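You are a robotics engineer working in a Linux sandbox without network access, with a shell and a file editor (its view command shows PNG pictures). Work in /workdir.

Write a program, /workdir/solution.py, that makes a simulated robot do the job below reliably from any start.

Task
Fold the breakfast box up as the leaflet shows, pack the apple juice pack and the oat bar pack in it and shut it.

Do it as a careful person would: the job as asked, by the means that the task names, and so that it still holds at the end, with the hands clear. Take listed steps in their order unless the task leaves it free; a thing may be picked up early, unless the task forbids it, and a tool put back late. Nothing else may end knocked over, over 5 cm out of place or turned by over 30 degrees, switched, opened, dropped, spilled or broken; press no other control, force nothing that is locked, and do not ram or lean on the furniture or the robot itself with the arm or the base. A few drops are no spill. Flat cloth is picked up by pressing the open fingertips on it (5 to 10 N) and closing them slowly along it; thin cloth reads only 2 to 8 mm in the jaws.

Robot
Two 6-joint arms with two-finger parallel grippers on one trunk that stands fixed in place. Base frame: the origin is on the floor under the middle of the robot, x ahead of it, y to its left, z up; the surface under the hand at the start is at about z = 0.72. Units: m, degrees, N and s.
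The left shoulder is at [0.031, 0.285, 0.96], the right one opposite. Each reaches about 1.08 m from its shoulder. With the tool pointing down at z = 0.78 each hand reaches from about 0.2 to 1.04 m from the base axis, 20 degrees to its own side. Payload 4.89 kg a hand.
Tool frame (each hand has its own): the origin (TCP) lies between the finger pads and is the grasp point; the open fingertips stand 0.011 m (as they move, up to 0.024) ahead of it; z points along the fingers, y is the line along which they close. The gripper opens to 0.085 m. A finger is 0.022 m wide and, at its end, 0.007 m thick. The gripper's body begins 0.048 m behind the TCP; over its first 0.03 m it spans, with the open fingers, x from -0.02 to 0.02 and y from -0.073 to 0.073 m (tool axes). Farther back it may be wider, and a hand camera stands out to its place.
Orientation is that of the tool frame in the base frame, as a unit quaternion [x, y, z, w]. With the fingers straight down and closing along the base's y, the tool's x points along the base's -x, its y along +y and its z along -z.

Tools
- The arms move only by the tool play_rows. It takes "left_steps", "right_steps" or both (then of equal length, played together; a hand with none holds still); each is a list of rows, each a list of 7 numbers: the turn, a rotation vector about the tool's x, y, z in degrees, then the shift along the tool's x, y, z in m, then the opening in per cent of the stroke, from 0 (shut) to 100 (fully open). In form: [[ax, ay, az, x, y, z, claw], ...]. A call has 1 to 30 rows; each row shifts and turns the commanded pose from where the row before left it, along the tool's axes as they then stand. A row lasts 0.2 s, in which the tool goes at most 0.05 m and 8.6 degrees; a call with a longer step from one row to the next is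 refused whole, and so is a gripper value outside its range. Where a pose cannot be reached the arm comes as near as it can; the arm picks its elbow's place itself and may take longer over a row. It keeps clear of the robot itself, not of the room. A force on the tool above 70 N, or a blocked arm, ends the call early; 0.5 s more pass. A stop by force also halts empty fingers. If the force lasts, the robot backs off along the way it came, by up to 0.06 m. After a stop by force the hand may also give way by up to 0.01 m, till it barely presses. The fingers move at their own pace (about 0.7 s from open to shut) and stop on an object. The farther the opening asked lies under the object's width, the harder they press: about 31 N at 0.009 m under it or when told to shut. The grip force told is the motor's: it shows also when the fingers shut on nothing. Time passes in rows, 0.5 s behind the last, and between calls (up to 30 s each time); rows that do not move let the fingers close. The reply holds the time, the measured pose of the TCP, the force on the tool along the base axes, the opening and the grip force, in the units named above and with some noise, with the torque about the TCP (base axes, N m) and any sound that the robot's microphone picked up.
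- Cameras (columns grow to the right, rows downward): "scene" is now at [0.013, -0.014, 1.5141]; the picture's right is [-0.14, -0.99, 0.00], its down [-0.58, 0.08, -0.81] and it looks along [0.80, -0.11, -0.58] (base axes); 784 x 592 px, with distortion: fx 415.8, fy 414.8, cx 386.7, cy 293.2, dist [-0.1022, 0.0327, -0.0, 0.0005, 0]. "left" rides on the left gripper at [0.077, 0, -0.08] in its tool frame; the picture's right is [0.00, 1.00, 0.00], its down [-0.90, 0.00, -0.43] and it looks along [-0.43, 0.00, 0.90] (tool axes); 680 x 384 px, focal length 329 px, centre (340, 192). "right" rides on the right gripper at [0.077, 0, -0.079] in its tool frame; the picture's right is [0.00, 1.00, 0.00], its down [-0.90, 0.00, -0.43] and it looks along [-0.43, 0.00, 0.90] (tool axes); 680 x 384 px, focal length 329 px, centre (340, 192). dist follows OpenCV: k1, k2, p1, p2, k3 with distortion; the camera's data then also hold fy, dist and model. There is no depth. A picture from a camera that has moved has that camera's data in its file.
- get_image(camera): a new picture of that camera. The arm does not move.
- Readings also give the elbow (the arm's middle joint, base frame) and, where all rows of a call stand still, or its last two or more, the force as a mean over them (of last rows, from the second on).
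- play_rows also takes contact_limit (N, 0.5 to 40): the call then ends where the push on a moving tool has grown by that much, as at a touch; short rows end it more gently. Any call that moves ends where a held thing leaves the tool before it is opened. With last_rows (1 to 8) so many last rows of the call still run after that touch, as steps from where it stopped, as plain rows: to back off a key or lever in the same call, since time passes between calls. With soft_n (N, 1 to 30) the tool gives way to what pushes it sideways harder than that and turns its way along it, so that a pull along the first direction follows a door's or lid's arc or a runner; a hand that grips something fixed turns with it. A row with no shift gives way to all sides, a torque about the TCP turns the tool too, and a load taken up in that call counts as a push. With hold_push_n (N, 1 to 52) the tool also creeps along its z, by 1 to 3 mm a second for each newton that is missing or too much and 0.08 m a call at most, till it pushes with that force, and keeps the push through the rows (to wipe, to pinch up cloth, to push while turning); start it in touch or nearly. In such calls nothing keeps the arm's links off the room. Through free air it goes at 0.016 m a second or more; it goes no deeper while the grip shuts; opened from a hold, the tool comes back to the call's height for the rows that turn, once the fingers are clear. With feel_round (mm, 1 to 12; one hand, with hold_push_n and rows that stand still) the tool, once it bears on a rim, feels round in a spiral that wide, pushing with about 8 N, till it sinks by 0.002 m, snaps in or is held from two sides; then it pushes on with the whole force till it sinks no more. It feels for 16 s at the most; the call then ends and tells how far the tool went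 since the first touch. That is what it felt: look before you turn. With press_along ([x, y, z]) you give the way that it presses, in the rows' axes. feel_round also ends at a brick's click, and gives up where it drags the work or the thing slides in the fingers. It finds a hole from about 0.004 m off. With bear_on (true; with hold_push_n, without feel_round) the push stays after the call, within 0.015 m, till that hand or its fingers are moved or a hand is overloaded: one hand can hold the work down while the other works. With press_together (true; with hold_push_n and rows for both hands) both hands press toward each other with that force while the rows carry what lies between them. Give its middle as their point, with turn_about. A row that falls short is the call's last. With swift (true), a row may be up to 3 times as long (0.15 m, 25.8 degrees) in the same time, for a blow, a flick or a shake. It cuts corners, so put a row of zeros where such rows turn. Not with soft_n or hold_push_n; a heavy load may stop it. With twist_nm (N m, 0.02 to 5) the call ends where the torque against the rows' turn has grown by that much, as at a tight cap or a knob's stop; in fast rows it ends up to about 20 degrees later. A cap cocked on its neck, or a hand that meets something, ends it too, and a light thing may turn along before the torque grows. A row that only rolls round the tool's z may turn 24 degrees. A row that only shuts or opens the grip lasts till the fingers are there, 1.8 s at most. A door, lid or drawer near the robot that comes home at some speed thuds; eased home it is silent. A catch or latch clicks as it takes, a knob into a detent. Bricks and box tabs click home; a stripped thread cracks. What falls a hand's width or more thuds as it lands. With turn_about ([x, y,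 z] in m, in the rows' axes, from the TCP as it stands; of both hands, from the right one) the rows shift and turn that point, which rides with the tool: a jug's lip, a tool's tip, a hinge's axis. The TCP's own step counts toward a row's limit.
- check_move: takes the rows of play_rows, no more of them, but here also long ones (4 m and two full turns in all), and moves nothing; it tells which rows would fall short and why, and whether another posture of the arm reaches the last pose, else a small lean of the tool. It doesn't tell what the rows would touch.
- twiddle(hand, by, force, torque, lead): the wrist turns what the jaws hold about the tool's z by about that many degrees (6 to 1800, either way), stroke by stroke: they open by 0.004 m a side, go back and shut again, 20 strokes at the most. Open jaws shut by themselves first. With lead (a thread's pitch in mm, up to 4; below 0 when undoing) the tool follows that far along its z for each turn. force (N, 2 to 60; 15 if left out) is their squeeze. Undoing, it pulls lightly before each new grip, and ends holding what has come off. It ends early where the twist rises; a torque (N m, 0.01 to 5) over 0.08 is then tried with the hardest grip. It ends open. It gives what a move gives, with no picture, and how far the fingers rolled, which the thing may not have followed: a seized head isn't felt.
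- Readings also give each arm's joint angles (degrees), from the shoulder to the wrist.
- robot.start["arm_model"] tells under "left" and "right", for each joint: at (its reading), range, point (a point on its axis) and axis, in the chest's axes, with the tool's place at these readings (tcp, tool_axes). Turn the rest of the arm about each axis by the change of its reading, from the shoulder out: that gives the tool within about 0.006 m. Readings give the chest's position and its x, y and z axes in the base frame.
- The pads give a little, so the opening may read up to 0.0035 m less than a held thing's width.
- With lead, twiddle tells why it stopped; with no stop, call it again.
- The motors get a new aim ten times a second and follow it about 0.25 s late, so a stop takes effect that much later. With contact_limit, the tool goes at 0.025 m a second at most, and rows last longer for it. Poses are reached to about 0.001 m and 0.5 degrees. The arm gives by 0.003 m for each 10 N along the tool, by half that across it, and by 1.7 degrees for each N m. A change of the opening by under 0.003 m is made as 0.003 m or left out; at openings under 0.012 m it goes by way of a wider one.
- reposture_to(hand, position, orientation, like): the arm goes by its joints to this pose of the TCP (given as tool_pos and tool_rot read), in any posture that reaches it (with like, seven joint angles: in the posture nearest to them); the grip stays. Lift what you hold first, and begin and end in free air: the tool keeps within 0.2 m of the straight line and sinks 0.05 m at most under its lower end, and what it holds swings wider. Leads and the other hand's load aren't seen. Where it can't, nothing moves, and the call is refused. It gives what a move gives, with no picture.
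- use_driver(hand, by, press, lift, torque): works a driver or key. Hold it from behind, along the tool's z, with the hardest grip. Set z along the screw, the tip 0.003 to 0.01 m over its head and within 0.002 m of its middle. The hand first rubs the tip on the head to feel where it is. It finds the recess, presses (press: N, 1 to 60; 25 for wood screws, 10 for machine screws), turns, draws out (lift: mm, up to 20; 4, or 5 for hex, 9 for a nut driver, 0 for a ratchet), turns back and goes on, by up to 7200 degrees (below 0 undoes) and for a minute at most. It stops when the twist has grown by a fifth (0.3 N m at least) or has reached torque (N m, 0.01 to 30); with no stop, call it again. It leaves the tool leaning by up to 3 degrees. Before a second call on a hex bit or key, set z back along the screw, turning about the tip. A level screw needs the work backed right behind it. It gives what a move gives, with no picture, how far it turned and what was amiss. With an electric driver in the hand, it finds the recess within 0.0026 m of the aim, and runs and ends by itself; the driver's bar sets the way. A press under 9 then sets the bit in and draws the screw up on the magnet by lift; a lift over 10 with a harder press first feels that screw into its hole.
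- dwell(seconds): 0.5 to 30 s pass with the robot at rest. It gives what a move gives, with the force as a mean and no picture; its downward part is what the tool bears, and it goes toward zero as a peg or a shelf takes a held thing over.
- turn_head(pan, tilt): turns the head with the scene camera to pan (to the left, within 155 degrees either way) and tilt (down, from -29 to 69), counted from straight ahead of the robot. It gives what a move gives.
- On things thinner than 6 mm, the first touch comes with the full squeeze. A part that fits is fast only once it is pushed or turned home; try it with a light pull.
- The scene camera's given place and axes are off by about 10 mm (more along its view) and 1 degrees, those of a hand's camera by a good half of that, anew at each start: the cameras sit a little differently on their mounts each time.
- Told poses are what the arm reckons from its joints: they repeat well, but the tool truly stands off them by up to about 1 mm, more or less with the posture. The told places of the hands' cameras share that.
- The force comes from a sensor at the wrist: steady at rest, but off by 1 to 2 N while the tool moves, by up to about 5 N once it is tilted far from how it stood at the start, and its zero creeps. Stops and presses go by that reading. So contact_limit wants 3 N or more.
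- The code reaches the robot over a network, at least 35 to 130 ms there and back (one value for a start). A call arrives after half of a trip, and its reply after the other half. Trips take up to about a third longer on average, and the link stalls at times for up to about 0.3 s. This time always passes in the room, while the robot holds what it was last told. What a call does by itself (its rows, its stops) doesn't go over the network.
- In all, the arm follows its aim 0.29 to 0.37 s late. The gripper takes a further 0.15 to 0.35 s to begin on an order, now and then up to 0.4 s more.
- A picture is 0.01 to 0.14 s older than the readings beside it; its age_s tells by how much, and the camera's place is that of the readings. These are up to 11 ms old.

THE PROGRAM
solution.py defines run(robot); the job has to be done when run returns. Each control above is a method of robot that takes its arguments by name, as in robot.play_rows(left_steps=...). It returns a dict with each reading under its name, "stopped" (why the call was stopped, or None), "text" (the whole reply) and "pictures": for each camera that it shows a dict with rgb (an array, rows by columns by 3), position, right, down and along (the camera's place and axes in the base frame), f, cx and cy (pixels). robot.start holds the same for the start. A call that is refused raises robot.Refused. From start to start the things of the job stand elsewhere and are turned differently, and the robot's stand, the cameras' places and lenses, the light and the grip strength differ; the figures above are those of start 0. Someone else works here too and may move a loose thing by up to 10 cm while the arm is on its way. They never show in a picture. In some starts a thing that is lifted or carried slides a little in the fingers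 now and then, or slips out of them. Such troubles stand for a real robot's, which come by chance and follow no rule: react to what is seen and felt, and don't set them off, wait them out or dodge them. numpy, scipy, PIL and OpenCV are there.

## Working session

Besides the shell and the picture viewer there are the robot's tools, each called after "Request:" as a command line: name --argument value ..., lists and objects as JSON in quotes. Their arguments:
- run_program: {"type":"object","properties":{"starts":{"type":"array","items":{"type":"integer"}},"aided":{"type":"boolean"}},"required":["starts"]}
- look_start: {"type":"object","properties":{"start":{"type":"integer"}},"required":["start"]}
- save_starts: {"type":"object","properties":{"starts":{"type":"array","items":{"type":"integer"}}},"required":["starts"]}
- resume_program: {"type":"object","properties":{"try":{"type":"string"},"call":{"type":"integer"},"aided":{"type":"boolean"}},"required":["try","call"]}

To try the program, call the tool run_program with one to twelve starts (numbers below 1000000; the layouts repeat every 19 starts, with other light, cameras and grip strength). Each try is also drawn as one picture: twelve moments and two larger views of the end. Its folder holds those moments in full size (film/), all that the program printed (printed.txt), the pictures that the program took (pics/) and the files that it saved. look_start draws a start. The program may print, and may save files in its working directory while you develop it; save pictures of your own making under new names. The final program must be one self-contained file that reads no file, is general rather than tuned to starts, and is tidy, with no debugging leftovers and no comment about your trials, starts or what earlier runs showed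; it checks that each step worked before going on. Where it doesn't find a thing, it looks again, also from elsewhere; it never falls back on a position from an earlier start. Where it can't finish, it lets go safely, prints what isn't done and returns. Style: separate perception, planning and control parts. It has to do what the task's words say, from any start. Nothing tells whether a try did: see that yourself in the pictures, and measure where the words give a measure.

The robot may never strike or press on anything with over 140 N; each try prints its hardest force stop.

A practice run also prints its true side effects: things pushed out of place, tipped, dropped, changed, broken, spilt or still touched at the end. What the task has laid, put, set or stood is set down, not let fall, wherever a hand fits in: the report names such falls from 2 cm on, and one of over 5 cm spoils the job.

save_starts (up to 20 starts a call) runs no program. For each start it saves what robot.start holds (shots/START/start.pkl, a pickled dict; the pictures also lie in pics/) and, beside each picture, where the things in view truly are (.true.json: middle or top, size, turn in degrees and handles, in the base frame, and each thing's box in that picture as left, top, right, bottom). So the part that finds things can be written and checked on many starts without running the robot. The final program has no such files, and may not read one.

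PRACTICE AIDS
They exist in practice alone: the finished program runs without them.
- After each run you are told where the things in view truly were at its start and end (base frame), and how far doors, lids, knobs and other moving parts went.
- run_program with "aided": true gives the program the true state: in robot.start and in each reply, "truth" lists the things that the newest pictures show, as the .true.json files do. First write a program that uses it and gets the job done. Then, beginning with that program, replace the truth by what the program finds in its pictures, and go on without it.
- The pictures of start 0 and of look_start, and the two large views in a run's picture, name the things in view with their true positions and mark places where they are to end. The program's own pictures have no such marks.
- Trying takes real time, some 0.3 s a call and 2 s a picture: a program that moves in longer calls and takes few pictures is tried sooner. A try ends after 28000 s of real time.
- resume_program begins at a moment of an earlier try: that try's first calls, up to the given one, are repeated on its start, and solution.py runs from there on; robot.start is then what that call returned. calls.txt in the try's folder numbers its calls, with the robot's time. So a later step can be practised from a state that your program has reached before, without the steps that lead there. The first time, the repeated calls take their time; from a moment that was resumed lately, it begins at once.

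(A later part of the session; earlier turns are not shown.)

Request:
run_program --starts '[317,318,319,320,321,322,333,350]' --aided true

```text
start 317: the program ran to its end; ended at 615 s after 416 calls; force stops 0; side effects: none; picture: runs/078_start317/film.png
truly, at the start (base frame, m): breakfast box middle [0.674, 0.076, 0.721], turned -56.0 degrees; apple juice pack middle [0.911, 0.388, 0.736], turned 95.0 degrees; breakfast box inside top [0.677, 0.078, 0.723], turned -56.0 degrees; oat bar pack middle [0.933, -0.168, 0.729], turned 74.0 degrees; breakfast box right inner wall middle [0.786, -0.093, 0.721], turned to 0.0 degrees (shut 90.0, open 0.0); breakfast box right front ear middle [0.661, -0.072, 0.721], turned to -0.0 degrees (shut 90.0, open 0.0); breakfast box right wall top middle [0.765, -0.062, 0.721], turned to 0.0 degrees (shut 90.0, open 0.0); breakfast box right outer wall middle [0.744, -0.03, 0.721], turned to -0.0 degrees (shut 90.0, open 0.0); green hopper middle [0.74, 0.565, 0.767], turned -83.0 degrees; hopper lid middle [0.635, 0.55, 0.733], turned -80.0 degrees; breakfast box left inner wall middle [0.561, 0.245, 0.721], turned to 0.0 degrees (shut 90.0, open 0.0); breakfast box front wall middle [0.596, 0.025, 0.721], turned to 0.0 degrees (shut 90.0, open 0.0); breakfast box right back ear middle [0.815, 0.03, 0.721], turned to 0.0 degrees (shut 90.0, open 0.0); breakfast box left wall top middle [0.582, 0.214, 0.721], turned to 0.0 degrees (shut 90.0, open 0.0); breakfast box left back ear middle [0.686, 0.224, 0.721], turned to 0.0 degrees (shut 90.0, open 0.0); paddle wheel middle [0.631, 0.653, 0.738], turned 8.0 degrees
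truly, at the end (base frame, m): breakfast box middle [0.638, -0.003, 0.721], turned -91.0 degrees; hopper lid middle [0.635, 0.55, 0.733], turned -80.0 degrees; breakfast box right wall top middle [0.637, -0.093, 0.79], turned to 93.2 degrees (shut 90.0, open 0.0); breakfast box left wall top middle [0.639, 0.088, 0.79], turned to 93.7 degrees (shut 90.0, open 0.0); breakfast box right front ear middle [0.604, -0.092, 0.755], turned to 89.5 degrees (shut 90.0, open 0.0); green hopper middle [0.74, 0.565, 0.767], turned -83.0 degrees; breakfast box right outer wall middle [0.637, -0.096, 0.756], turned to 89.6 degrees (shut 90.0, open 0.0); paddle wheel middle [0.631, 0.653, 0.738], turned 8.0 degrees; breakfast box left outer wall middle [0.639, 0.091, 0.756], turned to 89.6 degrees (shut 90.0, open 0.0); breakfast box right inner wall middle [0.637, -0.089, 0.756], turned to 86.2 degrees (shut 90.0, open 0.0); breakfast box right lid wing middle [0.639, -0.084, 0.762], turned to 90.4 degrees (shut 90.0, open 0.0); breakfast box left inner wall middle [0.639, 0.084, 0.756], turned to 85.7 degrees (shut 90.0, open 0.0); breakfast box left lid wing middle [0.64, 0.079, 0.762], turned to 90.2 degrees (shut 90.0, open 0.0)
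truly, parts that move: breakfast box right inner wall turns from 90 (shut) to 0 (open) degrees: 0 at the start, 0 to 109.4 on the way, 86.2 at the end; breakfast box right front ear turns from 90 (shut) to 0 (open) degrees: -0 at the start, -70.6 to 154.8 on the way, 89.5 at the end; breakfast box right wall top turns from 90 (shut) to 0 (open) degrees: 0 at the start, 0 to 99.2 on the way, 93.2 at the end; breakfast box right outer wall turns from 90 (shut) to 0 (open) degrees: -0 at the start, -0 to 90.4 on the way, 89.6 at the end; breakfast box left inner wall turns from 90 (shut) to 0 (open) degrees: 0 at the start, 0 to 109.5 on the way, 85.7 at the end; breakfast box front wall turns from 90 (shut) to 0 (open) degrees: 0 at the start, 0 to 158.9 on the way, 89.3 at the end; breakfast box right back ear turns from 90 (shut) to 0 (open) degrees: 0 at the start, -65.1 to 148.8 on the way, 89.5 at the end; breakfast box left wall top turns from 90 (shut) to 0 (open) degrees: 0 at the start, 0 to 98.9 on the way, 93.7 at the end
The box is folded, packed and shut.

start 318: the program ran to its end; ended at 588 s after 421 calls; force stops 0; side effects: none; picture: runs/078_start318/film.png
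truly, at the start (base frame, m): breakfast box middle [0.656, -0.116, 0.721], turned -54.0 degrees; apple juice pack middle [0.775, 0.314, 0.736], turned -174.0 degrees; breakfast box inside top [0.659, -0.113, 0.723], turned -54.0 degrees; oat bar pack middle [0.853, -0.394, 0.729], turned -92.0 degrees; breakfast box left inner wall middle [0.536, 0.049, 0.721], turned to 0.0 degrees (shut 90.0, open 0.0); breakfast box left wall top middle [0.558, 0.019, 0.721], turned to 0.0 degrees (shut 90.0, open 0.0); breakfast box left outer wall middle [0.58, -0.012, 0.721], turned to -0.0 degrees (shut 90.0, open 0.0); breakfast box left back ear middle [0.662, 0.033, 0.721], turned to 0.0 degrees (shut 90.0, open 0.0); breakfast box left front ear middle [0.513, -0.076, 0.721], turned to -0.0 degrees (shut 90.0, open 0.0); breakfast box left lid wing middle [0.743, 0.081, 0.721], turned to 0.0 degrees (shut 90.0, open 0.0); breakfast box right front ear middle [0.649, -0.264, 0.721], turned to -0.0 degrees (shut 90.0, open 0.0); breakfast box back wall middle [0.731, -0.061, 0.721], turned to -0.0 degrees (shut 90.0, open 0.0); breakfast box front wall middle [0.58, -0.17, 0.721], turned to 0.0 degrees (shut 90.0, open 0.0); green hopper middle [0.64, 0.415, 0.767], turned -83.0 degrees; hopper lid middle [0.535, 0.4, 0.733], turned -80.0 degrees; breakfast box lid middle [0.806, -0.007, 0.721], turned to -0.0 degrees (shut 90.0, open 0.0)
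truly, at the end (base frame, m): hopper lid middle [0.535, 0.4, 0.733], turned -80.0 degrees; green hopper middle [0.64, 0.415, 0.767], turned -83.0 degrees; paddle wheel middle [0.531, 0.503, 0.738], turned 8.0 degrees; chute middle [0.63, 0.52, 0.762], turned -85.0 degrees; breakfast box right wall top middle [0.552, -0.092, 0.79], turned to 93.6 degrees (shut 90.0, open 0.0); breakfast box left wall top middle [0.553, 0.088, 0.79], turned to 91.6 degrees (shut 90.0, open 0.0); breakfast box right outer wall middle [0.552, -0.095, 0.756], turned to 89.6 degrees (shut 90.0, open 0.0); breakfast box left outer wall middle [0.553, 0.092, 0.756], turned to 89.6 degrees (shut 90.0, open 0.0); breakfast box right lid wing middle [0.553, -0.084, 0.762], turned to 89.1 degrees (shut 90.0, open 0.0); breakfast box right inner wall middle [0.552, -0.088, 0.756], turned to 85.8 degrees (shut 90.0, open 0.0); breakfast box left inner wall middle [0.553, 0.084, 0.756], turned to 87.8 degrees (shut 90.0, open 0.0); breakfast box left lid wing middle [0.554, 0.079, 0.763], turned to 91.8 degrees (shut 90.0, open 0.0); breakfast box lid middle [0.553, -0.002, 0.788], turned to 91.2 degrees (shut 90.0, open 0.0); breakfast box front wall middle [0.493, -0.002, 0.756], turned to 89.3 degrees (shut 90.0, open 0.0)
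truly, parts that move: breakfast box left inner wall turns from 90 (shut) to 0 (open) degrees: 0 at the start, 0 to 109.5 on the way, 87.8 at the end; breakfast box left wall top turns from 90 (shut) to 0 (open) degrees: 0 at the start, 0 to 99.3 on the way, 91.6 at the end; breakfast box left outer wall turns from 90 (shut) to 0 (open) degrees: -0 at the start, -0 to 90.4 on the way, 89.6 at the end; breakfast box left back ear turns from 90 (shut) to 0 (open) degrees: 0 at the start, -71.3 to 150.5 on the way, 89.5 at the end; breakfast box left front ear turns from 90 (shut) to 0 (open) degrees: -0 at the start, -69.9 to 154.1 on the way, 89.5 at the end; breakfast box left lid wing turns from 90 (shut) to 0 (open) degrees: 0 at the start, 0 to 157.1 on the way, 91.8 at the end; breakfast box right front ear turns from 90 (shut) to 0 (open) degrees: -0 at the start, -69.9 to 153.3 on the way, 89.5 at the end; breakfast box back wall turns from 90 (shut) to 0 (open) degrees: -0 at the start, -0.7 to 159.1 on the way, 91.1 at the end
The box is folded, packed and shut.

start 319: the program ran to its end; ended at 276 s after 240 calls; force stops 0; side effects: none; picture: runs/078_start319/film.png
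truly, at the start (base frame, m): breakfast box middle [0.632, 0.028, 0.721], turned -99.0 degrees; apple juice pack middle [0.776, 0.306, 0.736], turned -14.0 degrees; breakfast box inside top [0.636, 0.027, 0.723], turned -99.0 degrees; oat bar pack middle [0.799, -0.281, 0.729], turned 113.0 degrees; paddle wheel middle [0.581, 0.553, 0.738], turned 8.0 degrees; hopper lid middle [0.585, 0.45, 0.733], turned -80.0 degrees; chute middle [0.68, 0.57, 0.762], turned -85.0 degrees; breakfast box right inner wall middle [0.6, -0.173, 0.721], turned to 0.0 degrees (shut 90.0, open 0.0); green hopper middle [0.69, 0.465, 0.767], turned -83.0 degrees; breakfast box right wall top middle [0.606, -0.136, 0.721], turned to 0.0 degrees (shut 90.0, open 0.0); breakfast box right back ear middle [0.705, -0.102, 0.721], turned to 0.0 degrees (shut 90.0, open 0.0); breakfast box right outer wall middle [0.612, -0.099, 0.721], turned to -0.0 degrees (shut 90.0, open 0.0); breakfast box right lid wing middle [0.798, -0.108, 0.721], turned to 0.0 degrees (shut 90.0, open 0.0); paddle wheel middle [0.579, 0.933, 0.738], turned -8.0 degrees; dispenser stand middle [0.747, 0.75, 0.772], turned -90.0 degrees
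truly, at the end (base frame, m): breakfast box middle [0.536, -0.002, 0.721], turned -87.0 degrees; apple juice pack middle [0.776, 0.306, 0.736], turned -14.0 degrees; breakfast box inside top [0.54, -0.002, 0.723], turned -87.0 degrees; oat bar pack middle [0.799, -0.281, 0.729], turned 113.0 degrees; hopper lid middle [0.585, 0.45, 0.733], turned -80.0 degrees; green hopper middle [0.69, 0.465, 0.767], turned -83.0 degrees; breakfast box left inner wall middle [0.526, 0.201, 0.722], turned to 0.0 degrees (shut 90.0, open 0.0); paddle wheel middle [0.581, 0.553, 0.738], turned 8.0 degrees; breakfast box right inner wall middle [0.547, -0.205, 0.722], turned to -0.0 degrees (shut 90.0, open 0.0); breakfast box left lid wing middle [0.629, 0.111, 0.837], turned to 0.0 degrees (shut 90.0, open 0.0); breakfast box left wall top middle [0.528, 0.163, 0.722], turned to 0.3 degrees (shut 90.0, open 0.0); breakfast box right wall top middle [0.545, -0.168, 0.722], turned to 0.1 degrees (shut 90.0, open 0.0); breakfast box right front ear middle [0.469, -0.116, 0.756], turned to -38.7 degrees (shut 90.0, open 0.0); breakfast box right lid wing middle [0.64, -0.105, 0.837], turned to 0.0 degrees (shut 90.0, open 0.0); breakfast box left front ear middle [0.457, 0.104, 0.756], turned to -38.7 degrees (shut 90.0, open 0.0); chute middle [0.68, 0.57, 0.762], turned -85.0 degrees
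truly, parts that move: breakfast box right inner wall turns from 90 (shut) to 0 (open) degrees: 0 at the start, 0 to 0 on the way, -0 at the end; breakfast box right wall top turns from 90 (shut) to 0 (open) degrees: 0 at the start, 0 to 0.1 on the way, 0.1 at the end; breakfast box right back ear turns from 90 (shut) to 0 (open) degrees: 0 at the start, -66.1 to 0 on the way, -36.5 at the end; breakfast box right outer wall turns from 90 (shut) to 0 (open) degrees: -0 at the start, -0 to -0 on the way, 0 at the end; breakfast box right lid wing turns from 90 (shut) to 0 (open) degrees: 0 at the start, 0 to 0 on the way, 0 at the end; breakfast box left front ear turns from 90 (shut) to 0 (open) degrees: -0 at the start, -70.6 to -0 on the way, -38.7 at the end; breakfast box left inner wall turns from 90 (shut) to 0 (open) degrees: 0 at the start, 0 to 0 on the way, 0 at the end; breakfast box left wall top turns from 90 (shut) to 0 (open) degrees: 0 at the start, 0 to 0.3 on the way, 0.3 at the end
Once more folding the right ears: the box does not slide to its place.
Once more folding the right ears: the box does not slide to its place.
Gave up folding the right ears: the box does not slide to its place.
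Not done: folding the right ears, folding the left ears, folding the left side wall, folding the right side wall, sliding the box off the table's edge, packing the oat bar, packing the apple juice, folding the right wing, folding the left wing, folding the flap, shutting the lid.

start 320: the program ran to its end; ended at 345 s after 285 calls; force stops 0; side effects: none; picture: runs/078_start320/film.png
truly, at the start (base frame, m): breakfast box middle [0.664, -0.155, 0.721], turned -67.0 degrees; apple juice pack middle [0.812, 0.21, 0.736], turned -124.0 degrees; breakfast box inside top [0.668, -0.153, 0.723], turned -67.0 degrees; oat bar pack middle [0.963, -0.403, 0.729], turned -71.0 degrees; breakfast box left inner wall middle [0.584, 0.032, 0.721], turned to 0.0 degrees (shut 90.0, open 0.0); breakfast box left wall top middle [0.599, -0.002, 0.721], turned to 0.0 degrees (shut 90.0, open 0.0); breakfast box right inner wall middle [0.744, -0.341, 0.721], turned to 0.0 degrees (shut 90.0, open 0.0); breakfast box right wall top middle [0.73, -0.307, 0.721], turned to 0.0 degrees (shut 90.0, open 0.0); breakfast box right front ear middle [0.625, -0.298, 0.721], turned to -0.0 degrees (shut 90.0, open 0.0); breakfast box right outer wall middle [0.715, -0.272, 0.721], turned to -0.0 degrees (shut 90.0, open 0.0); breakfast box left outer wall middle [0.614, -0.037, 0.721], turned to -0.0 degrees (shut 90.0, open 0.0); hopper lid middle [0.635, 0.35, 0.733], turned -80.0 degrees; breakfast box left back ear middle [0.703, -0.012, 0.721], turned to 0.0 degrees (shut 90.0, open 0.0); breakfast box left front ear middle [0.534, -0.084, 0.721], turned to -0.0 degrees (shut 90.0, open 0.0); breakfast box right back ear middle [0.795, -0.225, 0.721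], turned to 0.0 degrees (shut 90.0, open 0.0); green hopper middle [0.74, 0.365, 0.767], turned -83.0 degrees
truly, at the end (base frame, m): breakfast box middle [0.585, 0.001, 0.721], turned -87.0 degrees; apple juice pack middle [0.858, 0.246, 0.736], turned -124.0 degrees; breakfast box inside top [0.589, 0.001, 0.723], turned -87.0 degrees; oat bar pack middle [0.963, -0.403, 0.729], turned -71.0 degrees; paddle wheel middle [0.631, 0.453, 0.738], turned 8.0 degrees; hopper lid middle [0.635, 0.35, 0.733], turned -80.0 degrees; breakfast box left inner wall middle [0.576, 0.204, 0.722], turned to -0.0 degrees (shut 90.0, open 0.0); breakfast box right inner wall middle [0.595, -0.202, 0.722], turned to -0.0 degrees (shut 90.0, open 0.0); green hopper middle [0.74, 0.365, 0.767], turned -83.0 degrees; chute middle [0.73, 0.47, 0.762], turned -85.0 degrees; breakfast box right front ear middle [0.518, -0.114, 0.756], turned to -37.1 degrees (shut 90.0, open 0.0); breakfast box left wall top middle [0.578, 0.166, 0.722], turned to 0.1 degrees (shut 90.0, open 0.0); breakfast box left front ear middle [0.507, 0.108, 0.756], turned to -37.1 degrees (shut 90.0, open 0.0); breakfast box right wall top middle [0.593, -0.165, 0.722], turned to 0.1 degrees (shut 90.0, open 0.0); breakfast box left lid wing middle [0.678, 0.113, 0.837], turned to 0.0 degrees (shut 90.0, open 0.0); breakfast box right lid wing middle [0.688, -0.103, 0.837], turned to 0.0 degrees (shut 90.0, open 0.0)
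truly, parts that move: breakfast box left inner wall turns from 90 (shut) to 0 (open) degrees: 0 at the start, 0 to 0 on the way, -0 at the end; breakfast box left wall top turns from 90 (shut) to 0 (open) degrees: 0 at the start, 0 to 0.1 on the way, 0.1 at the end; breakfast box right inner wall turns from 90 (shut) to 0 (open) degrees: 0 at the start, 0 to 0 on the way, -0 at the end; breakfast box right wall top turns from 90 (shut) to 0 (open) degrees: 0 at the start, 0 to 0.1 on the way, 0.1 at the end; breakfast box right front ear turns from 90 (shut) to 0 (open) degrees: -0 at the start, -68.1 to -0 on the way, -37.1 at the end; breakfast box right outer wall turns from 90 (shut) to 0 (open) degrees: -0 at the start, -0 to 0.1 on the way, 0 at the end; breakfast box left outer wall turns from 90 (shut) to 0 (open) degrees: -0 at the start, -0 to -0 on the way, 0 at the end; breakfast box left back ear turns from 90 (shut) to 0 (open) degrees: 0 at the start, -69.6 to 0 on the way, -38.3 at the end
Once more folding the right ears: the box does not slide to its place.
Once more folding the right ears: the box does not slide to its place.
Gave up folding the right ears: the box does not slide to its place.
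Not done: folding the right ears, folding the left ears, folding the left side wall, folding the right side wall, sliding the box off the table's edge, packing the oat bar, packing the apple juice, folding the right wing, folding the left wing, folding the flap, shutting the lid.

start 321: the program ran to its end; ended at 626 s after 421 calls; force stops 0; side effects: none; picture: runs/078_start321/film.png
truly, at the start (base frame, m): breakfast box middle [0.597, 0.054, 0.721], turned -90.0 degrees; apple juice pack middle [0.688, 0.334, 0.736], turned 81.0 degrees; breakfast box inside top [0.601, 0.054, 0.723], turned -90.0 degrees; oat bar pack middle [0.837, -0.156, 0.729], turned 22.0 degrees; green hopper middle [0.64, 0.515, 0.767], turned -83.0 degrees; breakfast box left inner wall middle [0.598, 0.257, 0.721], turned to 0.0 degrees (shut 90.0, open 0.0); breakfast box left wall top middle [0.598, 0.22, 0.721], turned to 0.0 degrees (shut 90.0, open 0.0); breakfast box left back ear middle [0.69, 0.17, 0.721], turned to 0.0 degrees (shut 90.0, open 0.0); breakfast box left outer wall middle [0.598, 0.182, 0.721], turned to -0.0 degrees (shut 90.0, open 0.0); hopper lid middle [0.535, 0.5, 0.733], turned -80.0 degrees; breakfast box left lid wing middle [0.783, 0.161, 0.721], turned to 0.0 degrees (shut 90.0, open 0.0); chute middle [0.63, 0.62, 0.762], turned -85.0 degrees; breakfast box left front ear middle [0.505, 0.171, 0.721], turned to -0.0 degrees (shut 90.0, open 0.0); paddle wheel middle [0.531, 0.603, 0.738], turned 8.0 degrees; breakfast box back wall middle [0.691, 0.053, 0.721], turned to -0.0 degrees (shut 90.0, open 0.0); breakfast box lid middle [0.782, 0.053, 0.721], turned to -0.0 degrees (shut 90.0, open 0.0)
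truly, at the end (base frame, m): hopper lid middle [0.535, 0.5, 0.733], turned -80.0 degrees; green hopper middle [0.64, 0.515, 0.767], turned -83.0 degrees; paddle wheel middle [0.531, 0.603, 0.738], turned 8.0 degrees; breakfast box right wall top middle [0.555, -0.092, 0.79], turned to 93.3 degrees (shut 90.0, open 0.0); breakfast box left wall top middle [0.559, 0.089, 0.79], turned to 93.6 degrees (shut 90.0, open 0.0); chute middle [0.63, 0.62, 0.762], turned -85.0 degrees; breakfast box right outer wall middle [0.555, -0.095, 0.756], turned to 89.6 degrees (shut 90.0, open 0.0); breakfast box left outer wall middle [0.559, 0.092, 0.756], turned to 89.6 degrees (shut 90.0, open 0.0); breakfast box right lid wing middle [0.557, -0.084, 0.762], turned to 89.1 degrees (shut 90.0, open 0.0); breakfast box right inner wall middle [0.555, -0.088, 0.756], turned to 86.1 degrees (shut 90.0, open 0.0); breakfast box left inner wall middle [0.559, 0.085, 0.756], turned to 85.8 degrees (shut 90.0, open 0.0); breakfast box left lid wing middle [0.56, 0.08, 0.762], turned to 91.2 degrees (shut 90.0, open 0.0); breakfast box lid middle [0.557, -0.002, 0.788], turned to 91.2 degrees (shut 90.0, open 0.0); breakfast box front wall middle [0.498, 0.0, 0.756], turned to 89.3 degrees (shut 90.0, open 0.0)
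truly, parts that move: breakfast box left inner wall turns from 90 (shut) to 0 (open) degrees: 0 at the start, 0 to 118.2 on the way, 85.8 at the end; breakfast box left wall top turns from 90 (shut) to 0 (open) degrees: 0 at the start, 0 to 94.8 on the way, 93.6 at the end; breakfast box left back ear turns from 90 (shut) to 0 (open) degrees: 0 at the start, -69.6 to 149.3 on the way, 89.5 at the end; breakfast box left outer wall turns from 90 (shut) to 0 (open) degrees: -0 at the start, -0 to 90.3 on the way, 89.6 at the end; breakfast box left lid wing turns from 90 (shut) to 0 (open) degrees: 0 at the start, 0 to 156.1 on the way, 91.2 at the end; breakfast box left front ear turns from 90 (shut) to 0 (open) degrees: -0 at the start, -69 to 152.1 on the way, 89.5 at the end; breakfast box back wall turns from 90 (shut) to 0 (open) degrees: -0 at the start, -0.8 to 158.5 on the way, 91.1 at the end; breakfast box lid turns from 90 (shut) to 0 (open) degrees: -0 at the start, -64.6 to 91.2 on the way, 91.2 at the end
The box is folded, packed and shut.

start 322: the program ran to its end; ended at 607 s after 430 calls; force stops 0; side effects: none; picture: runs/078_start322/film.png
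truly, at the start (base frame, m): breakfast box middle [0.541, 0.041, 0.721], turned -93.0 degrees; apple juice pack middle [0.752, 0.25, 0.736], turned -72.0 degrees; breakfast box inside top [0.545, 0.041, 0.723], turned -93.0 degrees; oat bar pack middle [0.789, -0.306, 0.729], turned 107.0 degrees; breakfast box left inner wall middle [0.553, 0.244, 0.721], turned to 0.0 degrees (shut 90.0, open 0.0); breakfast box left wall top middle [0.551, 0.207, 0.721], turned to 0.0 degrees (shut 90.0, open 0.0); breakfast box left outer wall middle [0.549, 0.169, 0.721], turned to -0.0 degrees (shut 90.0, open 0.0); breakfast box left back ear middle [0.64, 0.152, 0.721], turned to 0.0 degrees (shut 90.0, open 0.0); breakfast box right back ear middle [0.626, -0.081, 0.721], turned to 0.0 degrees (shut 90.0, open 0.0); breakfast box right inner wall middle [0.528, -0.162, 0.721], turned to 0.0 degrees (shut 90.0, open 0.0); breakfast box right lid wing middle [0.719, -0.078, 0.721], turned to 0.0 degrees (shut 90.0, open 0.0); breakfast box right wall top middle [0.531, -0.125, 0.721], turned to 0.0 degrees (shut 90.0, open 0.0); breakfast box left front ear middle [0.456, 0.163, 0.721], turned to -0.0 degrees (shut 90.0, open 0.0); breakfast box right outer wall middle [0.533, -0.087, 0.721], turned to -0.0 degrees (shut 90.0, open 0.0); breakfast box left lid wing middle [0.733, 0.137, 0.721], turned to 0.0 degrees (shut 90.0, open 0.0); breakfast box back wall middle [0.634, 0.035, 0.721], turned to -0.0 degrees (shut 90.0, open 0.0)
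truly, at the end (base frame, m): green hopper middle [0.59, 0.515, 0.767], turned -83.0 degrees; hopper lid middle [0.485, 0.5, 0.733], turned -80.0 degrees; paddle wheel middle [0.481, 0.603, 0.738], turned 8.0 degrees; chute middle [0.58, 0.62, 0.762], turned -85.0 degrees; breakfast box right wall top middle [0.553, -0.094, 0.79], turned to 93.3 degrees (shut 90.0, open 0.0); breakfast box left wall top middle [0.559, 0.086, 0.79], turned to 93.5 degrees (shut 90.0, open 0.0); breakfast box right outer wall middle [0.553, -0.097, 0.756], turned to 89.6 degrees (shut 90.0, open 0.0); breakfast box right lid wing middle [0.554, -0.086, 0.762], turned to 89.4 degrees (shut 90.0, open 0.0); breakfast box right inner wall middle [0.553, -0.09, 0.756], turned to 86.1 degrees (shut 90.0, open 0.0); breakfast box left outer wall middle [0.559, 0.09, 0.756], turned to 89.6 degrees (shut 90.0, open 0.0); breakfast box left lid wing middle [0.56, 0.078, 0.762], turned to 89.9 degrees (shut 90.0, open 0.0); breakfast box left inner wall middle [0.559, 0.083, 0.756], turned to 85.9 degrees (shut 90.0, open 0.0); breakfast box lid middle [0.556, -0.004, 0.788], turned to 91.2 degrees (shut 90.0, open 0.0); breakfast box front wall middle [0.496, -0.002, 0.756], turned to 89.3 degrees (shut 90.0, open 0.0)
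truly, parts that move: breakfast box left inner wall turns from 90 (shut) to 0 (open) degrees: 0 at the start, 0 to 109.2 on the way, 85.9 at the end; breakfast box left wall top turns from 90 (shut) to 0 (open) degrees: 0 at the start, 0 to 99.4 on the way, 93.5 at the end; breakfast box left outer wall turns from 90 (shut) to 0 (open) degrees: -0 at the start, -0 to 90.3 on the way, 89.6 at the end; breakfast box left back ear turns from 90 (shut) to 0 (open) degrees: 0 at the start, -69.8 to 148.9 on the way, 89.5 at the end; breakfast box right back ear turns from 90 (shut) to 0 (open) degrees: 0 at the start, -63.9 to 147.9 on the way, 89.5 at the end; breakfast box right inner wall turns from 90 (shut) to 0 (open) degrees: 0 at the start, 0 to 109.6 on the way, 86.1 at the end; breakfast box right lid wing turns from 90 (shut) to 0 (open) degrees: 0 at the start, 0 to 153.6 on the way, 89.4 at the end; breakfast box right wall top turns from 90 (shut) to 0 (open) degrees: 0 at the start, 0 to 99.1 on the way, 93.3 at the end
The box is folded, packed and shut.

start 333: the program ran to its end; ended at 309 s after 274 calls; force stops 0; side effects: none; picture: runs/078_start333/film.png
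truly, at the start (base frame, m): breakfast box middle [0.715, 0.031, 0.721], turned -89.0 degrees; apple juice pack middle [0.733, 0.367, 0.736], turned -44.0 degrees; breakfast box inside top [0.719, 0.031, 0.723], turned -89.0 degrees; oat bar pack middle [0.674, -0.266, 0.729], turned 162.0 degrees; breakfast box right front ear middle [0.625, -0.087, 0.721], turned to -0.0 degrees (shut 90.0, open 0.0); breakfast box left front ear middle [0.622, 0.146, 0.721], turned to -0.0 degrees (shut 90.0, open 0.0); breakfast box left inner wall middle [0.713, 0.234, 0.721], turned to 0.0 degrees (shut 90.0, open 0.0); breakfast box left wall top middle [0.713, 0.196, 0.721], turned to 0.0 degrees (shut 90.0, open 0.0); breakfast box left outer wall middle [0.714, 0.159, 0.721], turned to -0.0 degrees (shut 90.0, open 0.0); breakfast box right inner wall middle [0.718, -0.173, 0.721], turned to 0.0 degrees (shut 90.0, open 0.0); breakfast box right wall top middle [0.717, -0.135, 0.721], turned to 0.0 degrees (shut 90.0, open 0.0); breakfast box right outer wall middle [0.717, -0.097, 0.721], turned to -0.0 degrees (shut 90.0, open 0.0); breakfast box front wall middle [0.622, 0.029, 0.721], turned to 0.0 degrees (shut 90.0, open 0.0); breakfast box left back ear middle [0.806, 0.148, 0.721], turned to 0.0 degrees (shut 90.0, open 0.0); green hopper middle [0.74, 0.515, 0.767], turned -83.0 degrees; breakfast box right back ear middle [0.809, -0.085, 0.721], turned to 0.0 degrees (shut 90.0, open 0.0)
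truly, at the end (base frame, m): breakfast box middle [0.587, 0.001, 0.721], turned -87.0 degrees; apple juice pack middle [0.733, 0.367, 0.736], turned -44.0 degrees; breakfast box inside top [0.591, 0.001, 0.723], turned -87.0 degrees; oat bar pack middle [0.802, -0.278, 0.729], turned 160.0 degrees; hopper lid middle [0.635, 0.5, 0.733], turned -80.0 degrees; breakfast box left inner wall middle [0.578, 0.204, 0.722], turned to 0.0 degrees (shut 90.0, open 0.0); breakfast box right inner wall middle [0.597, -0.202, 0.722], turned to -0.0 degrees (shut 90.0, open 0.0); breakfast box right front ear middle [0.519, -0.113, 0.755], turned to -36.9 degrees (shut 90.0, open 0.0); breakfast box left wall top middle [0.58, 0.167, 0.722], turned to 0.1 degrees (shut 90.0, open 0.0); breakfast box left front ear middle [0.509, 0.109, 0.755], turned to -36.9 degrees (shut 90.0, open 0.0); breakfast box right wall top middle [0.595, -0.165, 0.722], turned to 0.1 degrees (shut 90.0, open 0.0); breakfast box left lid wing middle [0.681, 0.113, 0.837], turned to 0.0 degrees (shut 90.0, open 0.0); paddle wheel middle [0.631, 0.603, 0.738], turned 8.0 degrees; green hopper middle [0.74, 0.515, 0.767], turned -83.0 degrees; breakfast box left outer wall middle [0.582, 0.129, 0.722], turned to 0.0 degrees (shut 90.0, open 0.0); breakfast box right lid wing middle [0.69, -0.102, 0.837], turned to 0.0 degrees (shut 90.0, open 0.0)
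truly, parts that move: breakfast box right front ear turns from 90 (shut) to 0 (open) degrees: -0 at the start, -68.2 to -0 on the way, -36.9 at the end; breakfast box left front ear turns from 90 (shut) to 0 (open) degrees: -0 at the start, -68.2 to -0 on the way, -36.9 at the end; breakfast box left inner wall turns from 90 (shut) to 0 (open) degrees: 0 at the start, 0 to 0 on the way, 0 at the end; breakfast box left wall top turns from 90 (shut) to 0 (open) degrees: 0 at the start, 0 to 0.1 on the way, 0.1 at the end; breakfast box left outer wall turns from 90 (shut) to 0 (open) degrees: -0 at the start, -0 to -0 on the way, 0 at the end; breakfast box right inner wall turns from 90 (shut) to 0 (open) degrees: 0 at the start, 0 to 0 on the way, -0 at the end; breakfast box right wall top turns from 90 (shut) to 0 (open) degrees: 0 at the start, 0 to 0.1 on the way, 0.1 at the end; breakfast box right outer wall turns from 90 (shut) to 0 (open) degrees: -0 at the start, -0 to 0.1 on the way, 0 at the end
Once more folding the right ears: the box does not slide to its place.
Once more folding the right ears: the box does not slide to its place.
Gave up folding the right ears: the box does not slide to its place.
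Not done: folding the right ears, folding the left ears, folding the left side wall, folding the right side wall, sliding the box off the table's edge, packing the oat bar, packing the apple juice, folding the right wing, folding the left wing, folding the flap, shutting the lid.

start 350: the program ran to its end; ended at 276 s after 251 calls; force stops 0; side effects: none; picture: runs/078_start350/film.png
truly, at the start (base frame, m): breakfast box middle [0.635, 0.081, 0.721], turned -78.0 degrees; apple juice pack middle [0.915, 0.263, 0.736], turned 177.0 degrees; breakfast box inside top [0.639, 0.082, 0.723], turned -78.0 degrees; oat bar pack middle [0.94, -0.204, 0.729], turned 28.0 degrees; breakfast box left inner wall middle [0.594, 0.28, 0.721], turned to 0.0 degrees (shut 90.0, open 0.0); green hopper middle [0.69, 0.515, 0.767], turned -83.0 degrees; breakfast box left wall top middle [0.602, 0.243, 0.721], turned to 0.0 degrees (shut 90.0, open 0.0); breakfast box left outer wall middle [0.609, 0.206, 0.721], turned to -0.0 degrees (shut 90.0, open 0.0); breakfast box left back ear middle [0.702, 0.214, 0.721], turned to 0.0 degrees (shut 90.0, open 0.0); hopper lid middle [0.585, 0.5, 0.733], turned -80.0 degrees; breakfast box left lid wing middle [0.795, 0.224, 0.721], turned to 0.0 degrees (shut 90.0, open 0.0); breakfast box left front ear middle [0.521, 0.176, 0.721], turned to -0.0 degrees (shut 90.0, open 0.0); chute middle [0.68, 0.62, 0.762], turned -85.0 degrees; paddle wheel middle [0.581, 0.603, 0.738], turned 8.0 degrees; breakfast box back wall middle [0.727, 0.1, 0.721], turned to -0.0 degrees (shut 90.0, open 0.0); breakfast box lid middle [0.817, 0.119, 0.721], turned to -0.0 degrees (shut 90.0, open 0.0)
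truly, at the end (base frame, m): breakfast box middle [0.538, 0.001, 0.721], turned -88.0 degrees; apple juice pack middle [0.915, 0.263, 0.736], turned 177.0 degrees; breakfast box inside top [0.542, 0.001, 0.723], turned -88.0 degrees; oat bar pack middle [0.94, -0.204, 0.729], turned 28.0 degrees; hopper lid middle [0.585, 0.5, 0.733], turned -80.0 degrees; breakfast box left inner wall middle [0.529, 0.204, 0.722], turned to 0.0 degrees (shut 90.0, open 0.0); breakfast box right inner wall middle [0.547, -0.202, 0.722], turned to 0.0 degrees (shut 90.0, open 0.0); green hopper middle [0.69, 0.515, 0.767], turned -83.0 degrees; breakfast box left lid wing middle [0.631, 0.113, 0.837], turned to 0.0 degrees (shut 90.0, open 0.0); breakfast box left wall top middle [0.531, 0.167, 0.722], turned to 0.1 degrees (shut 90.0, open 0.0); breakfast box right wall top middle [0.545, -0.164, 0.722], turned to 0.2 degrees (shut 90.0, open 0.0); breakfast box right front ear middle [0.47, -0.112, 0.756], turned to -38.1 degrees (shut 90.0, open 0.0); paddle wheel middle [0.581, 0.603, 0.738], turned 8.0 degrees; breakfast box left front ear middle [0.46, 0.109, 0.756], turned to -38.1 degrees (shut 90.0, open 0.0); breakfast box right lid wing middle [0.64, -0.102, 0.837], turned to 0.0 degrees (shut 90.0, open 0.0); breakfast box left outer wall middle [0.533, 0.129, 0.722], turned to 0.0 degrees (shut 90.0, open 0.0)
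truly, parts that move: breakfast box left inner wall turns from 90 (shut) to 0 (open) degrees: 0 at the start, 0 to 0 on the way, 0 at the end; breakfast box left wall top turns from 90 (shut) to 0 (open) degrees: 0 at the start, 0 to 0.1 on the way, 0.1 at the end; breakfast box left outer wall turns from 90 (shut) to 0 (open) degrees: -0 at the start, -0 to -0 on the way, 0 at the end; breakfast box left back ear turns from 90 (shut) to 0 (open) degrees: 0 at the start, -70.1 to 0 on the way, -38.6 at the end; breakfast box left lid wing turns from 90 (shut) to 0 (open) degrees: 0 at the start, 0 to 0 on the way, 0 at the end; breakfast box left front ear turns from 90 (shut) to 0 (open) degrees: -0 at the start, -69.9 to -0 on the way, -38.1 at the end; breakfast box back wall turns from 90 (shut) to 0 (open) degrees: -0 at the start, -0.9 to 158.7 on the way, 86.1 at the end; breakfast box lid turns from 90 (shut) to 0 (open) degrees: -0 at the start, -65.1 to 10.5 on the way, -31.9 at the end
Once more folding the right ears: the box does not slide to its place.
Once more folding the right ears: the box does not slide to its place.
Gave up folding the right ears: the box does not slide to its place.
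Not done: folding the right ears, folding the left ears, folding the left side wall, folding the right side wall, sliding the box off the table's edge, packing the oat bar, packing the apple juice, folding the right wing, folding the left wing, folding the flap, shutting the lid.
```

```bash
cd /workdir; for s in 317 318 319 320 321 322 333 350; do echo $s $(grep -h 'find_edge' runs/078_start$s/log.txt | awk '{print "edge",$NF}') $(grep -h ' locate ' runs/078_start$s/log.txt | awk '/get_under_lid/{f=1} f{print $4":"$7}' | head -14 | tr '\n' ' '); done; echo; for s in 310 311 312 313 315 316 324; do echo $s $(grep -h 'find_edge' runs/075_start$s/log.txt | awk '{print "edge",$NF}') $(grep -h ' locate ' runs/075_start$s/log.txt | awk '/get_under_lid/{f=1} f{print $4":"$7}' | head -14 | tr '\n' ' '); done
```

```text
317 edge -90.25 get_under_lid:-90.4 get_under_lid:-89.1 fold_back_wall:-89.2 folding:-89.0 hold_at:-89.1 folding:-87.9 hold_at:-87.8 folding:-86.7 reach:-86.9 slide:-88.0 hold_at:-88.0 folding:-88.0 slide:-90.0 hold_at:-90.0
318 edge -89.75 get_under_lid:-89.6 get_under_lid:-88.1 fold_back_wall:-88.2 folding:-88.2 slide:-89.8 hold_at:-89.8 folding:-88.6 hold_at:-88.5 folding:-88.1 reach:-88.2 hold_at:-88.4 folding:-88.5 slide:-89.8 hold_at:-89.9
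319 edge -90.00 get_under_lid:-89.6 get_under_lid:-87.8 fold_back_wall:-87.8 folding:-87.6 hold_at:-87.7 folding:-86.7 slide:-86.7 slide:-86.9 slide:-87.1 slide:-87.2 slide:-87.1 reach:-87.1 slide:-87.1 slide:-87.1
320 edge -90.00 get_under_lid:-89.5 get_under_lid:-88.1 fold_back_wall:-88.3 folding:-88.1 hold_at:-88.2 folding:-87.1 slide:-87.1 slide:-87.1 slide:-87.2 slide:-87.2 slide:-87.2 reach:-87.2 slide:-87.3 slide:-87.3
321 edge -90.25 get_under_lid:-90.3 get_under_lid:-89.2 fold_back_wall:-89.3 folding:-89.2 hold_at:-89.3 folding:-88.4 hold_at:-88.3 folding:-87.4 reach:-87.5 slide:-87.7 slide:-87.8 hold_at:-87.8 folding:-87.9 slide:-90.3
322 edge -90.00 get_under_lid:-89.6 get_under_lid:-87.6 fold_back_wall:-87.8 folding:-87.7 slide:-90.8 hold_at:-90.9 folding:-89.9 slide:-89.7 hold_at:-89.7 folding:-89.3 reach:-89.4 hold_at:-89.5 folding:-89.5 slide:-92.8
333 edge -90.00 get_under_lid:-90.1 get_under_lid:-88.7 fold_back_wall:-88.8 folding:-88.8 hold_at:-88.9 folding:-87.3 slide:-87.2 slide:-87.2 slide:-87.2 slide:-87.2 slide:-87.3 reach:-87.3 slide:-87.3 slide:-87.3
350 edge -90.00 get_under_lid:-90.0 get_under_lid:-88.5 fold_back_wall:-88.6 folding:-88.5 hold_at:-88.6 folding:-87.2 slide:-87.1 slide:-87.1 slide:-87.2 slide:-87.2 slide:-87.2 reach:-87.3 slide:-87.3 slide:-87.3

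310 edge -90.00 get_under_lid:-89.7 get_under_lid:-89.8 fold_back_wall:-89.6 folding:-89.5 hold_at:-89.6 folding:-88.6 hold_at:-88.6 folding:-87.6 reach:-87.8 hold_at:-87.9 folding:-88.0 slide:-89.8 hold_at:-89.8 get_under_side_wall:-89.7
311 edge -90.00 get_under_lid:-89.6 get_under_lid:-89.7 fold_back_wall:-89.6 folding:-89.4 hold_at:-89.4 folding:-88.3 hold_at:-88.2 folding:-87.3 reach:-87.5 slide:-88.6 hold_at:-88.6 folding:-88.6 slide:-89.9 hold_at:-90.0
312 edge -90.00 get_under_lid:-89.9 get_under_lid:-89.8 fold_back_wall:-89.7 folding:-89.5 hold_at:-89.6 folding:-88.2 hold_at:-88.0 folding:-87.4 reach:-87.6 slide:-88.7 hold_at:-88.7 folding:-88.8 slide:-89.6 hold_at:-89.7
313 edge -89.75 get_under_lid:-90.6 get_under_lid:-90.6 fold_back_wall:-90.6 folding:-90.4 hold_at:-90.5 folding:-89.5 hold_at:-89.4 folding:-88.9 reach:-89.1 slide:-89.8 hold_at:-89.8 folding:-89.8 slide:-89.8 hold_at:-89.8
315 edge -90.00 get_under_lid:-89.7 get_under_lid:-89.7 fold_back_wall:-89.7 folding:-89.6 hold_at:-89.6 folding:-88.7 hold_at:-88.7 folding:-87.8 reach:-87.9 hold_at:-88.0 folding:-88.0 slide:-89.7 hold_at:-89.8 get_under_side_wall:-89.7
316 edge -90.00 get_under_lid:-90.4 get_under_lid:-90.4 fold_back_wall:-90.2 folding:-90.1 hold_at:-90.3 folding:-89.3 hold_at:-89.2 folding:-88.8 reach:-88.9 hold_at:-89.0 folding:-89.1 slide:-90.0 hold_at:-90.0 get_under_side_wall:-89.9
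324 edge -90.00 get_under_lid:270.0 get_under_lid:269.8 fold_back_wall:270.0 folding:270.2 hold_at:270.1 folding:271.5 hold_at:271.6 folding:272.2 reach:272.0 slide:-88.8 hold_at:-88.9 folding:-88.8 slide:-89.9 hold_at:-90.1
```

```bash
cd /workdir; awk '/locate get_under_lid/{f=1} f' runs/078_start319/log.txt | cut -c1-170 | head -62
```

```text
33 #10 locate get_under_lid 0.5377 0.0008 -89.6 err 0.7 2.8 0.4 
   34.7 hold_down:1528<get_under_lid:1651 l n=1 e=[-0.1 -0.5 -0.1] F=[0.6, 0.2, -0.1] w=42.2 g=0.0  
   36.0 hold_down:1529<get_under_lid:1651 l n=3 e=[-0.1  0.1  1.4] F=[-0.9, -0.3, 3.4] w=42.9 g=0.8  
   37.6 bear_on:1534<hold_down:1530 l n=4 e=[ 0.3  0.  -0.3] F=[-2.2, 1.7, 13.2] w=43.6 g=3.1  
   39.5 rock:1665<get_under_lid:1652 l n=6 e=[-0.7  0.2 -1.3] F=[-3.4, 2.2, 11.6] w=43.6 g=3.3  
   41.3 get_under_lid:1653<fold_back_wall:1637 r n=2 e=[-0.9 -0.1 -0.2] F=[-3.0, 0.3, 2.5] w=0.0 g=22.3  
   43.3 rock:1665<get_under_lid:1654 l n=6 e=[0.4 0.  0.7] F=[-2.0, 2.2, 12.3] w=42.2 g=2.7  
   44.9 let_go:1542<change_hold:1547 l n=1 e=[ 0.3  0.2 -4.6] F=[0.2, -0.4, -0.5] w=47.2 g=0.0  
   48.0 change_hold:1548<get_under_lid:1655 l n=12 e=[0.2 0.1 0.1] F=[-0.3, 0.2, -0.5] w=51.2 g=0.0  
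   49.0 hold_down:1528<change_hold:1549 l n=1 e=[ 0.1 -0.2  0.4] F=[0.5, -0.1, 2.4] w=51.5 g=0.0  
   50.4 hold_down:1529<change_hold:1549 l n=3 e=[ 0.7 -0.4  2.8] F=[1.7, 1.2, 7.0] w=51.5 g=0.8  
   52.9 bear_on:1534<hold_down:1530 l n=4 e=[ 0.8 -0.4  0.1] F=[-0.1, 2.7, 23.2] w=52.5 g=7.2  
   55.7 get_under_lid:1656<fold_back_wall:1637 r n=10 e=[-0.2 -0.3  0. ] F=[-1.9, 1.3, 1.8] w=0.0 g=21.9  
   61.4 get_under_lid:1658<fold_back_wall:1637 r n=6 e=[ 0.5  1.5 -0.7] F=[-3.3, 0.6, 2.6] w=0.0 g=21.7  
61 #11 locate get_under_lid 0.5343 0.0015 -87.8 err 1.3 2.5 0.2 bw=33/33 l=1/1
   63.6 let_go:1542<change_hold:1547 l n=1 e=[ -0.9   0.5 -10.8] F=[0.3, 0.2, -0.5] w=56.8 g=0.2  
   65.2 change_hold:1548<fold_back_wall:1640 l n=4 e=[ 0.3  0.2 -0.2] F=[0.1, 0.5, -0.4] w=51.5 g=0.1  
   66.2 hold_down:1528<change_hold:1549 l n=1 e=[-0.9 -0.   0.3] F=[-0.2, 0.4, 0.1] w=51.5 g=0.0  
   67.6 hold_down:1529<change_hold:1549 l n=3 e=[ 0.2 -0.   1.3] F=[-0.4, 1.2, 3.5] w=51.5 g=0.2  
   70.1 bear_on:1534<hold_down:1530 l n=4 e=[ 0.7 -1.1 -1.4] F=[-1.2, 1.5, 22.5] w=52.8 g=8.0  
70 #12 locate fold_back_wall 0.5343 0.0015 -87.8 err 1.3 1.5 0.2 bw=33/33 l=1/1
   77.0 fold_back_wall:1642<attempt:1459 r n=28 e=[ 5.4 -0.7  5.6] F=[11.2, 1.0, 13.3] w=0.0 g=21.8  
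   78.4 overfold:1670<fold_back_wall:1643 r n=3 e=[ 6.2 -1.   8. ] F=[11.7, 0.6, 19.3] w=0.0 g=22.2  
   79.8 overfold:1670<fold_back_wall:1643 r n=3 e=[ 6.8 -0.8 10.4] F=[11.5, 0.3, 25.5] w=0.0 g=22.1  
   81.1 overfold:1670<fold_back_wall:1643 r n=3 e=[ 6.6 -0.6 11.4] F=[9.5, 0.3, 27.1] w=0.0 g=21.9  
   82.5 overfold:1670<fold_back_wall:1643 r n=3 e=[ 5.9 -0.8 12.3] F=[8.1, 0.1, 28.7] w=0.0 g=22.0  
   92.8 fold_back_wall:1644<attempt:1459 r n=19 e=[-0.7 -0.6  0.5] F=[-1.5, 0.7, 1.6] w=0.0 g=22.1  
93 #13 locate folding 0.5340 0.0014 -87.6 err 1.0 1.4 0.4 bw=88/89 l=-31/-32 lbe=-42/-40 rbe=-39/-36
   95.0 let_go:1542<shove:1581 l n=1 e=[ -0.1   0.8 -11.4] F=[-0.5, 0.6, -1.1] w=56.8 g=0.0  
   96.6 hold_at:1596<fold_front_wall:1678 l n=4 e=[-0.4  0.2 -0.2] F=[1.3, 0.9, 1.2] w=0.0 g=29.7  
   97.5 hold_down:1528<hold_at:1597 l n=1 e=[ 0.1  0.1 -0.3] F=[1.3, 0.9, 1.0] w=0.0 g=29.8  
   98.9 hold_down:1529<hold_at:1597 l n=3 e=[ 0.2 -0.7  0.3] F=[1.3, 0.9, 1.6] w=0.0 g=29.7  
   100.5 bear_on:1534<hold_down:1530 l n=4 e=[-0.1  0.2 -2.4] F=[-3.7, 2.2, 24.6] w=0.0 g=30.3  
100 #14 locate hold_at 0.5341 0.0014 -87.7 err 1.1 2.4 0.3 bw=87/88 l=-31/-32 lbe=-40/-40 rbe=-38/-36
   107.6 fold_front_wall:1681<attempt:1459 r n=29 e=[-3.1  0.5  3.5] F=[-9.9, -1.4, 7.8] w=0.0 g=22.4  
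   109.0 overfold:1670<fold_front_wall:1682 r n=3 e=[-3.8  0.2  5.7] F=[-11.2, -2.5, 14.4] w=0.0 g=27.1  
   110.3 overfold:1670<fold_front_wall:1682 r n=3 e=[-4.1  0.3  7.1] F=[-12.9, -3.4, 16.7] w=0.0 g=26.8  
   111.5 overfold:1670<fold_front_wall:1682 r n=2 e=[-3.1  0.3  5.6] F=[-10.4, -4.0, 12.1] w=0.0 g=26.6  
   121.0 fold_front_wall:1683<attempt:1459 r n=16 e=[-0.2  0.4  0.2] F=[-2.3, 0.4, 1.2] w=0.0 g=21.6  
121 #15 locate folding 0.5372 0.0007 -86.7 err 1.2 1.7 0.3 fw=93/94 bw=86/86 l=-32/-32 lfe=-37/-39 lbe=-40/-40 rfe=-40 rbe=-38/-36
   122.7 let_go:1542<shove:1581 l n=1 e=[ -0.3   0.1 -11. ] F=[1.4, 0.2, 0.9] w=0.0 g=30.1  
   124.1 shove:1590<hold_at:1595 l n=3 e=[ 0.3 -0.1  0.8] F=[0.7, 0.4, -0.8] w=51.2 g=0.1  
   125.0 slide:1553<shove:1591 l n=1 e=[ 0.1 -0.5  0.1] F=[0.3, -0.1, 0.0] w=51.2 g=0.0  
   126.6 slide:1554<shove:1591 l n=4 e=[ 0.  -0.2  2.3] F=[-1.4, 0.8, 6.9] w=51.2 g=0.9  
   127.9 slide:1556<shove:1591 l n=3 e=[ 0.4 -0.3  2.6] F=[-1.3, 0.8, 6.6] w=51.5 g=1.2  
   129.1 slide:1558<shove:1591 l n=2 e=[ 0.4  0.5 -0.5] F=[0.1, 0.3, -0.3] w=51.2 g=0.0  
129 #16 locate slide 0.5372 0.0010 -86.7 err 1.2 2.0 0.3 fw=93/94 bw=86/86 l=-32/-32 lfe=-38/-39 lbe=-42/-40 rfe=-40/-39 rbe=-37/-36
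   130.7 shove:1590<hold_at:1595 l n=1 e=[-0.7 -0.6  0.1] F=[0.3, 0.2, -0.3] w=51.2 g=0.0  
   131.7 slide:1553<shove:1591 l n=1 e=[0.2 0.2 0.3] F=[0.1, -0.2, 0.4] w=51.2 g=0.0  
   133.2 slide:1554<shove:1591 l n=4 e=[-0.5  0.6  2.4] F=[-0.8, 2.1, 7.4] w=51.5 g=2.0  
   134.6 slide:1556<shove:1591 l n=3 e=[-0.3 -0.1  2.5] F=[-2.0, 0.5, 7.0] w=51.5 g=2.0  
   135.7 slide:1558<shove:1591 l n=2 e=[ 0.   0.2 -0.2] F=[0.4, 0.3, -0.7] w=51.2 g=0.1  
136 #17 locate slide 0.5377 0.0008 -86.9 err 1.7 2.8 0.1 fw=93/94 bw=86/86 l=-31/-32 lfe=-38/-39 lbe=-41/-40 rfe=-40/-39 rbe=-38/-36
   137.4 shove:1590<hold_at:1595 l n=1 e=[ 0.2  0.7 -0.2] F=[0.7, 0.1, -0.7] w=51.2 g=0.1  
   138.5 slide:1553<shove:1591 l n=1 e=[-0.6 -0.6  0.4] F=[0.0, 0.5, 0.2] w=51.2 g=0.1  
   140.0 slide:1554<shove:1591 l n=4 e=[-0.4 -0.8  2.3] F=[-1.4, 0.5, 6.5] w=51.5 g=1.3  
   141.4 slide:1556<shove:1591 l n=3 e=[ 0.1 -0.4  2.3] F=[-1.2, 0.9, 7.1] w=51.5 g=1.6  
   142.6 slide:1558<shove:1591 l n=2 e=[ 0.1 -0.2 -0.8] F=[0.5, 0.0, -0.3] w=51.2 g=0.1  
143 #18 locate slide 0.5382 0.0006 -87.1 err 1.2 2.6 -0.1 fw=93/94 bw=86/86 l=-32/-32 lfe=-38/-39 lbe=-42/-40 rfe=-40/-39 rbe=-37/-36
   144.2 shove:1590<hold_at:1595 l n=1 e=[-0.2 -0.   0.4] F=[0.3, -0.2, -0.3] w=51.2 g=0.0  
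   145.1 slide:1553<shove:1591 l n=1 e=[ 0.4 -0.2  0.7] F=[0.8, 0.2, -0.1] w=51.2 g=0.1  
   146.7 slide:1554<shove:1591 l n=4 e=[0.2 0.5 2.3] F=[-0.5, 0.6, 7.2] w=51.2 g=1.0  
```

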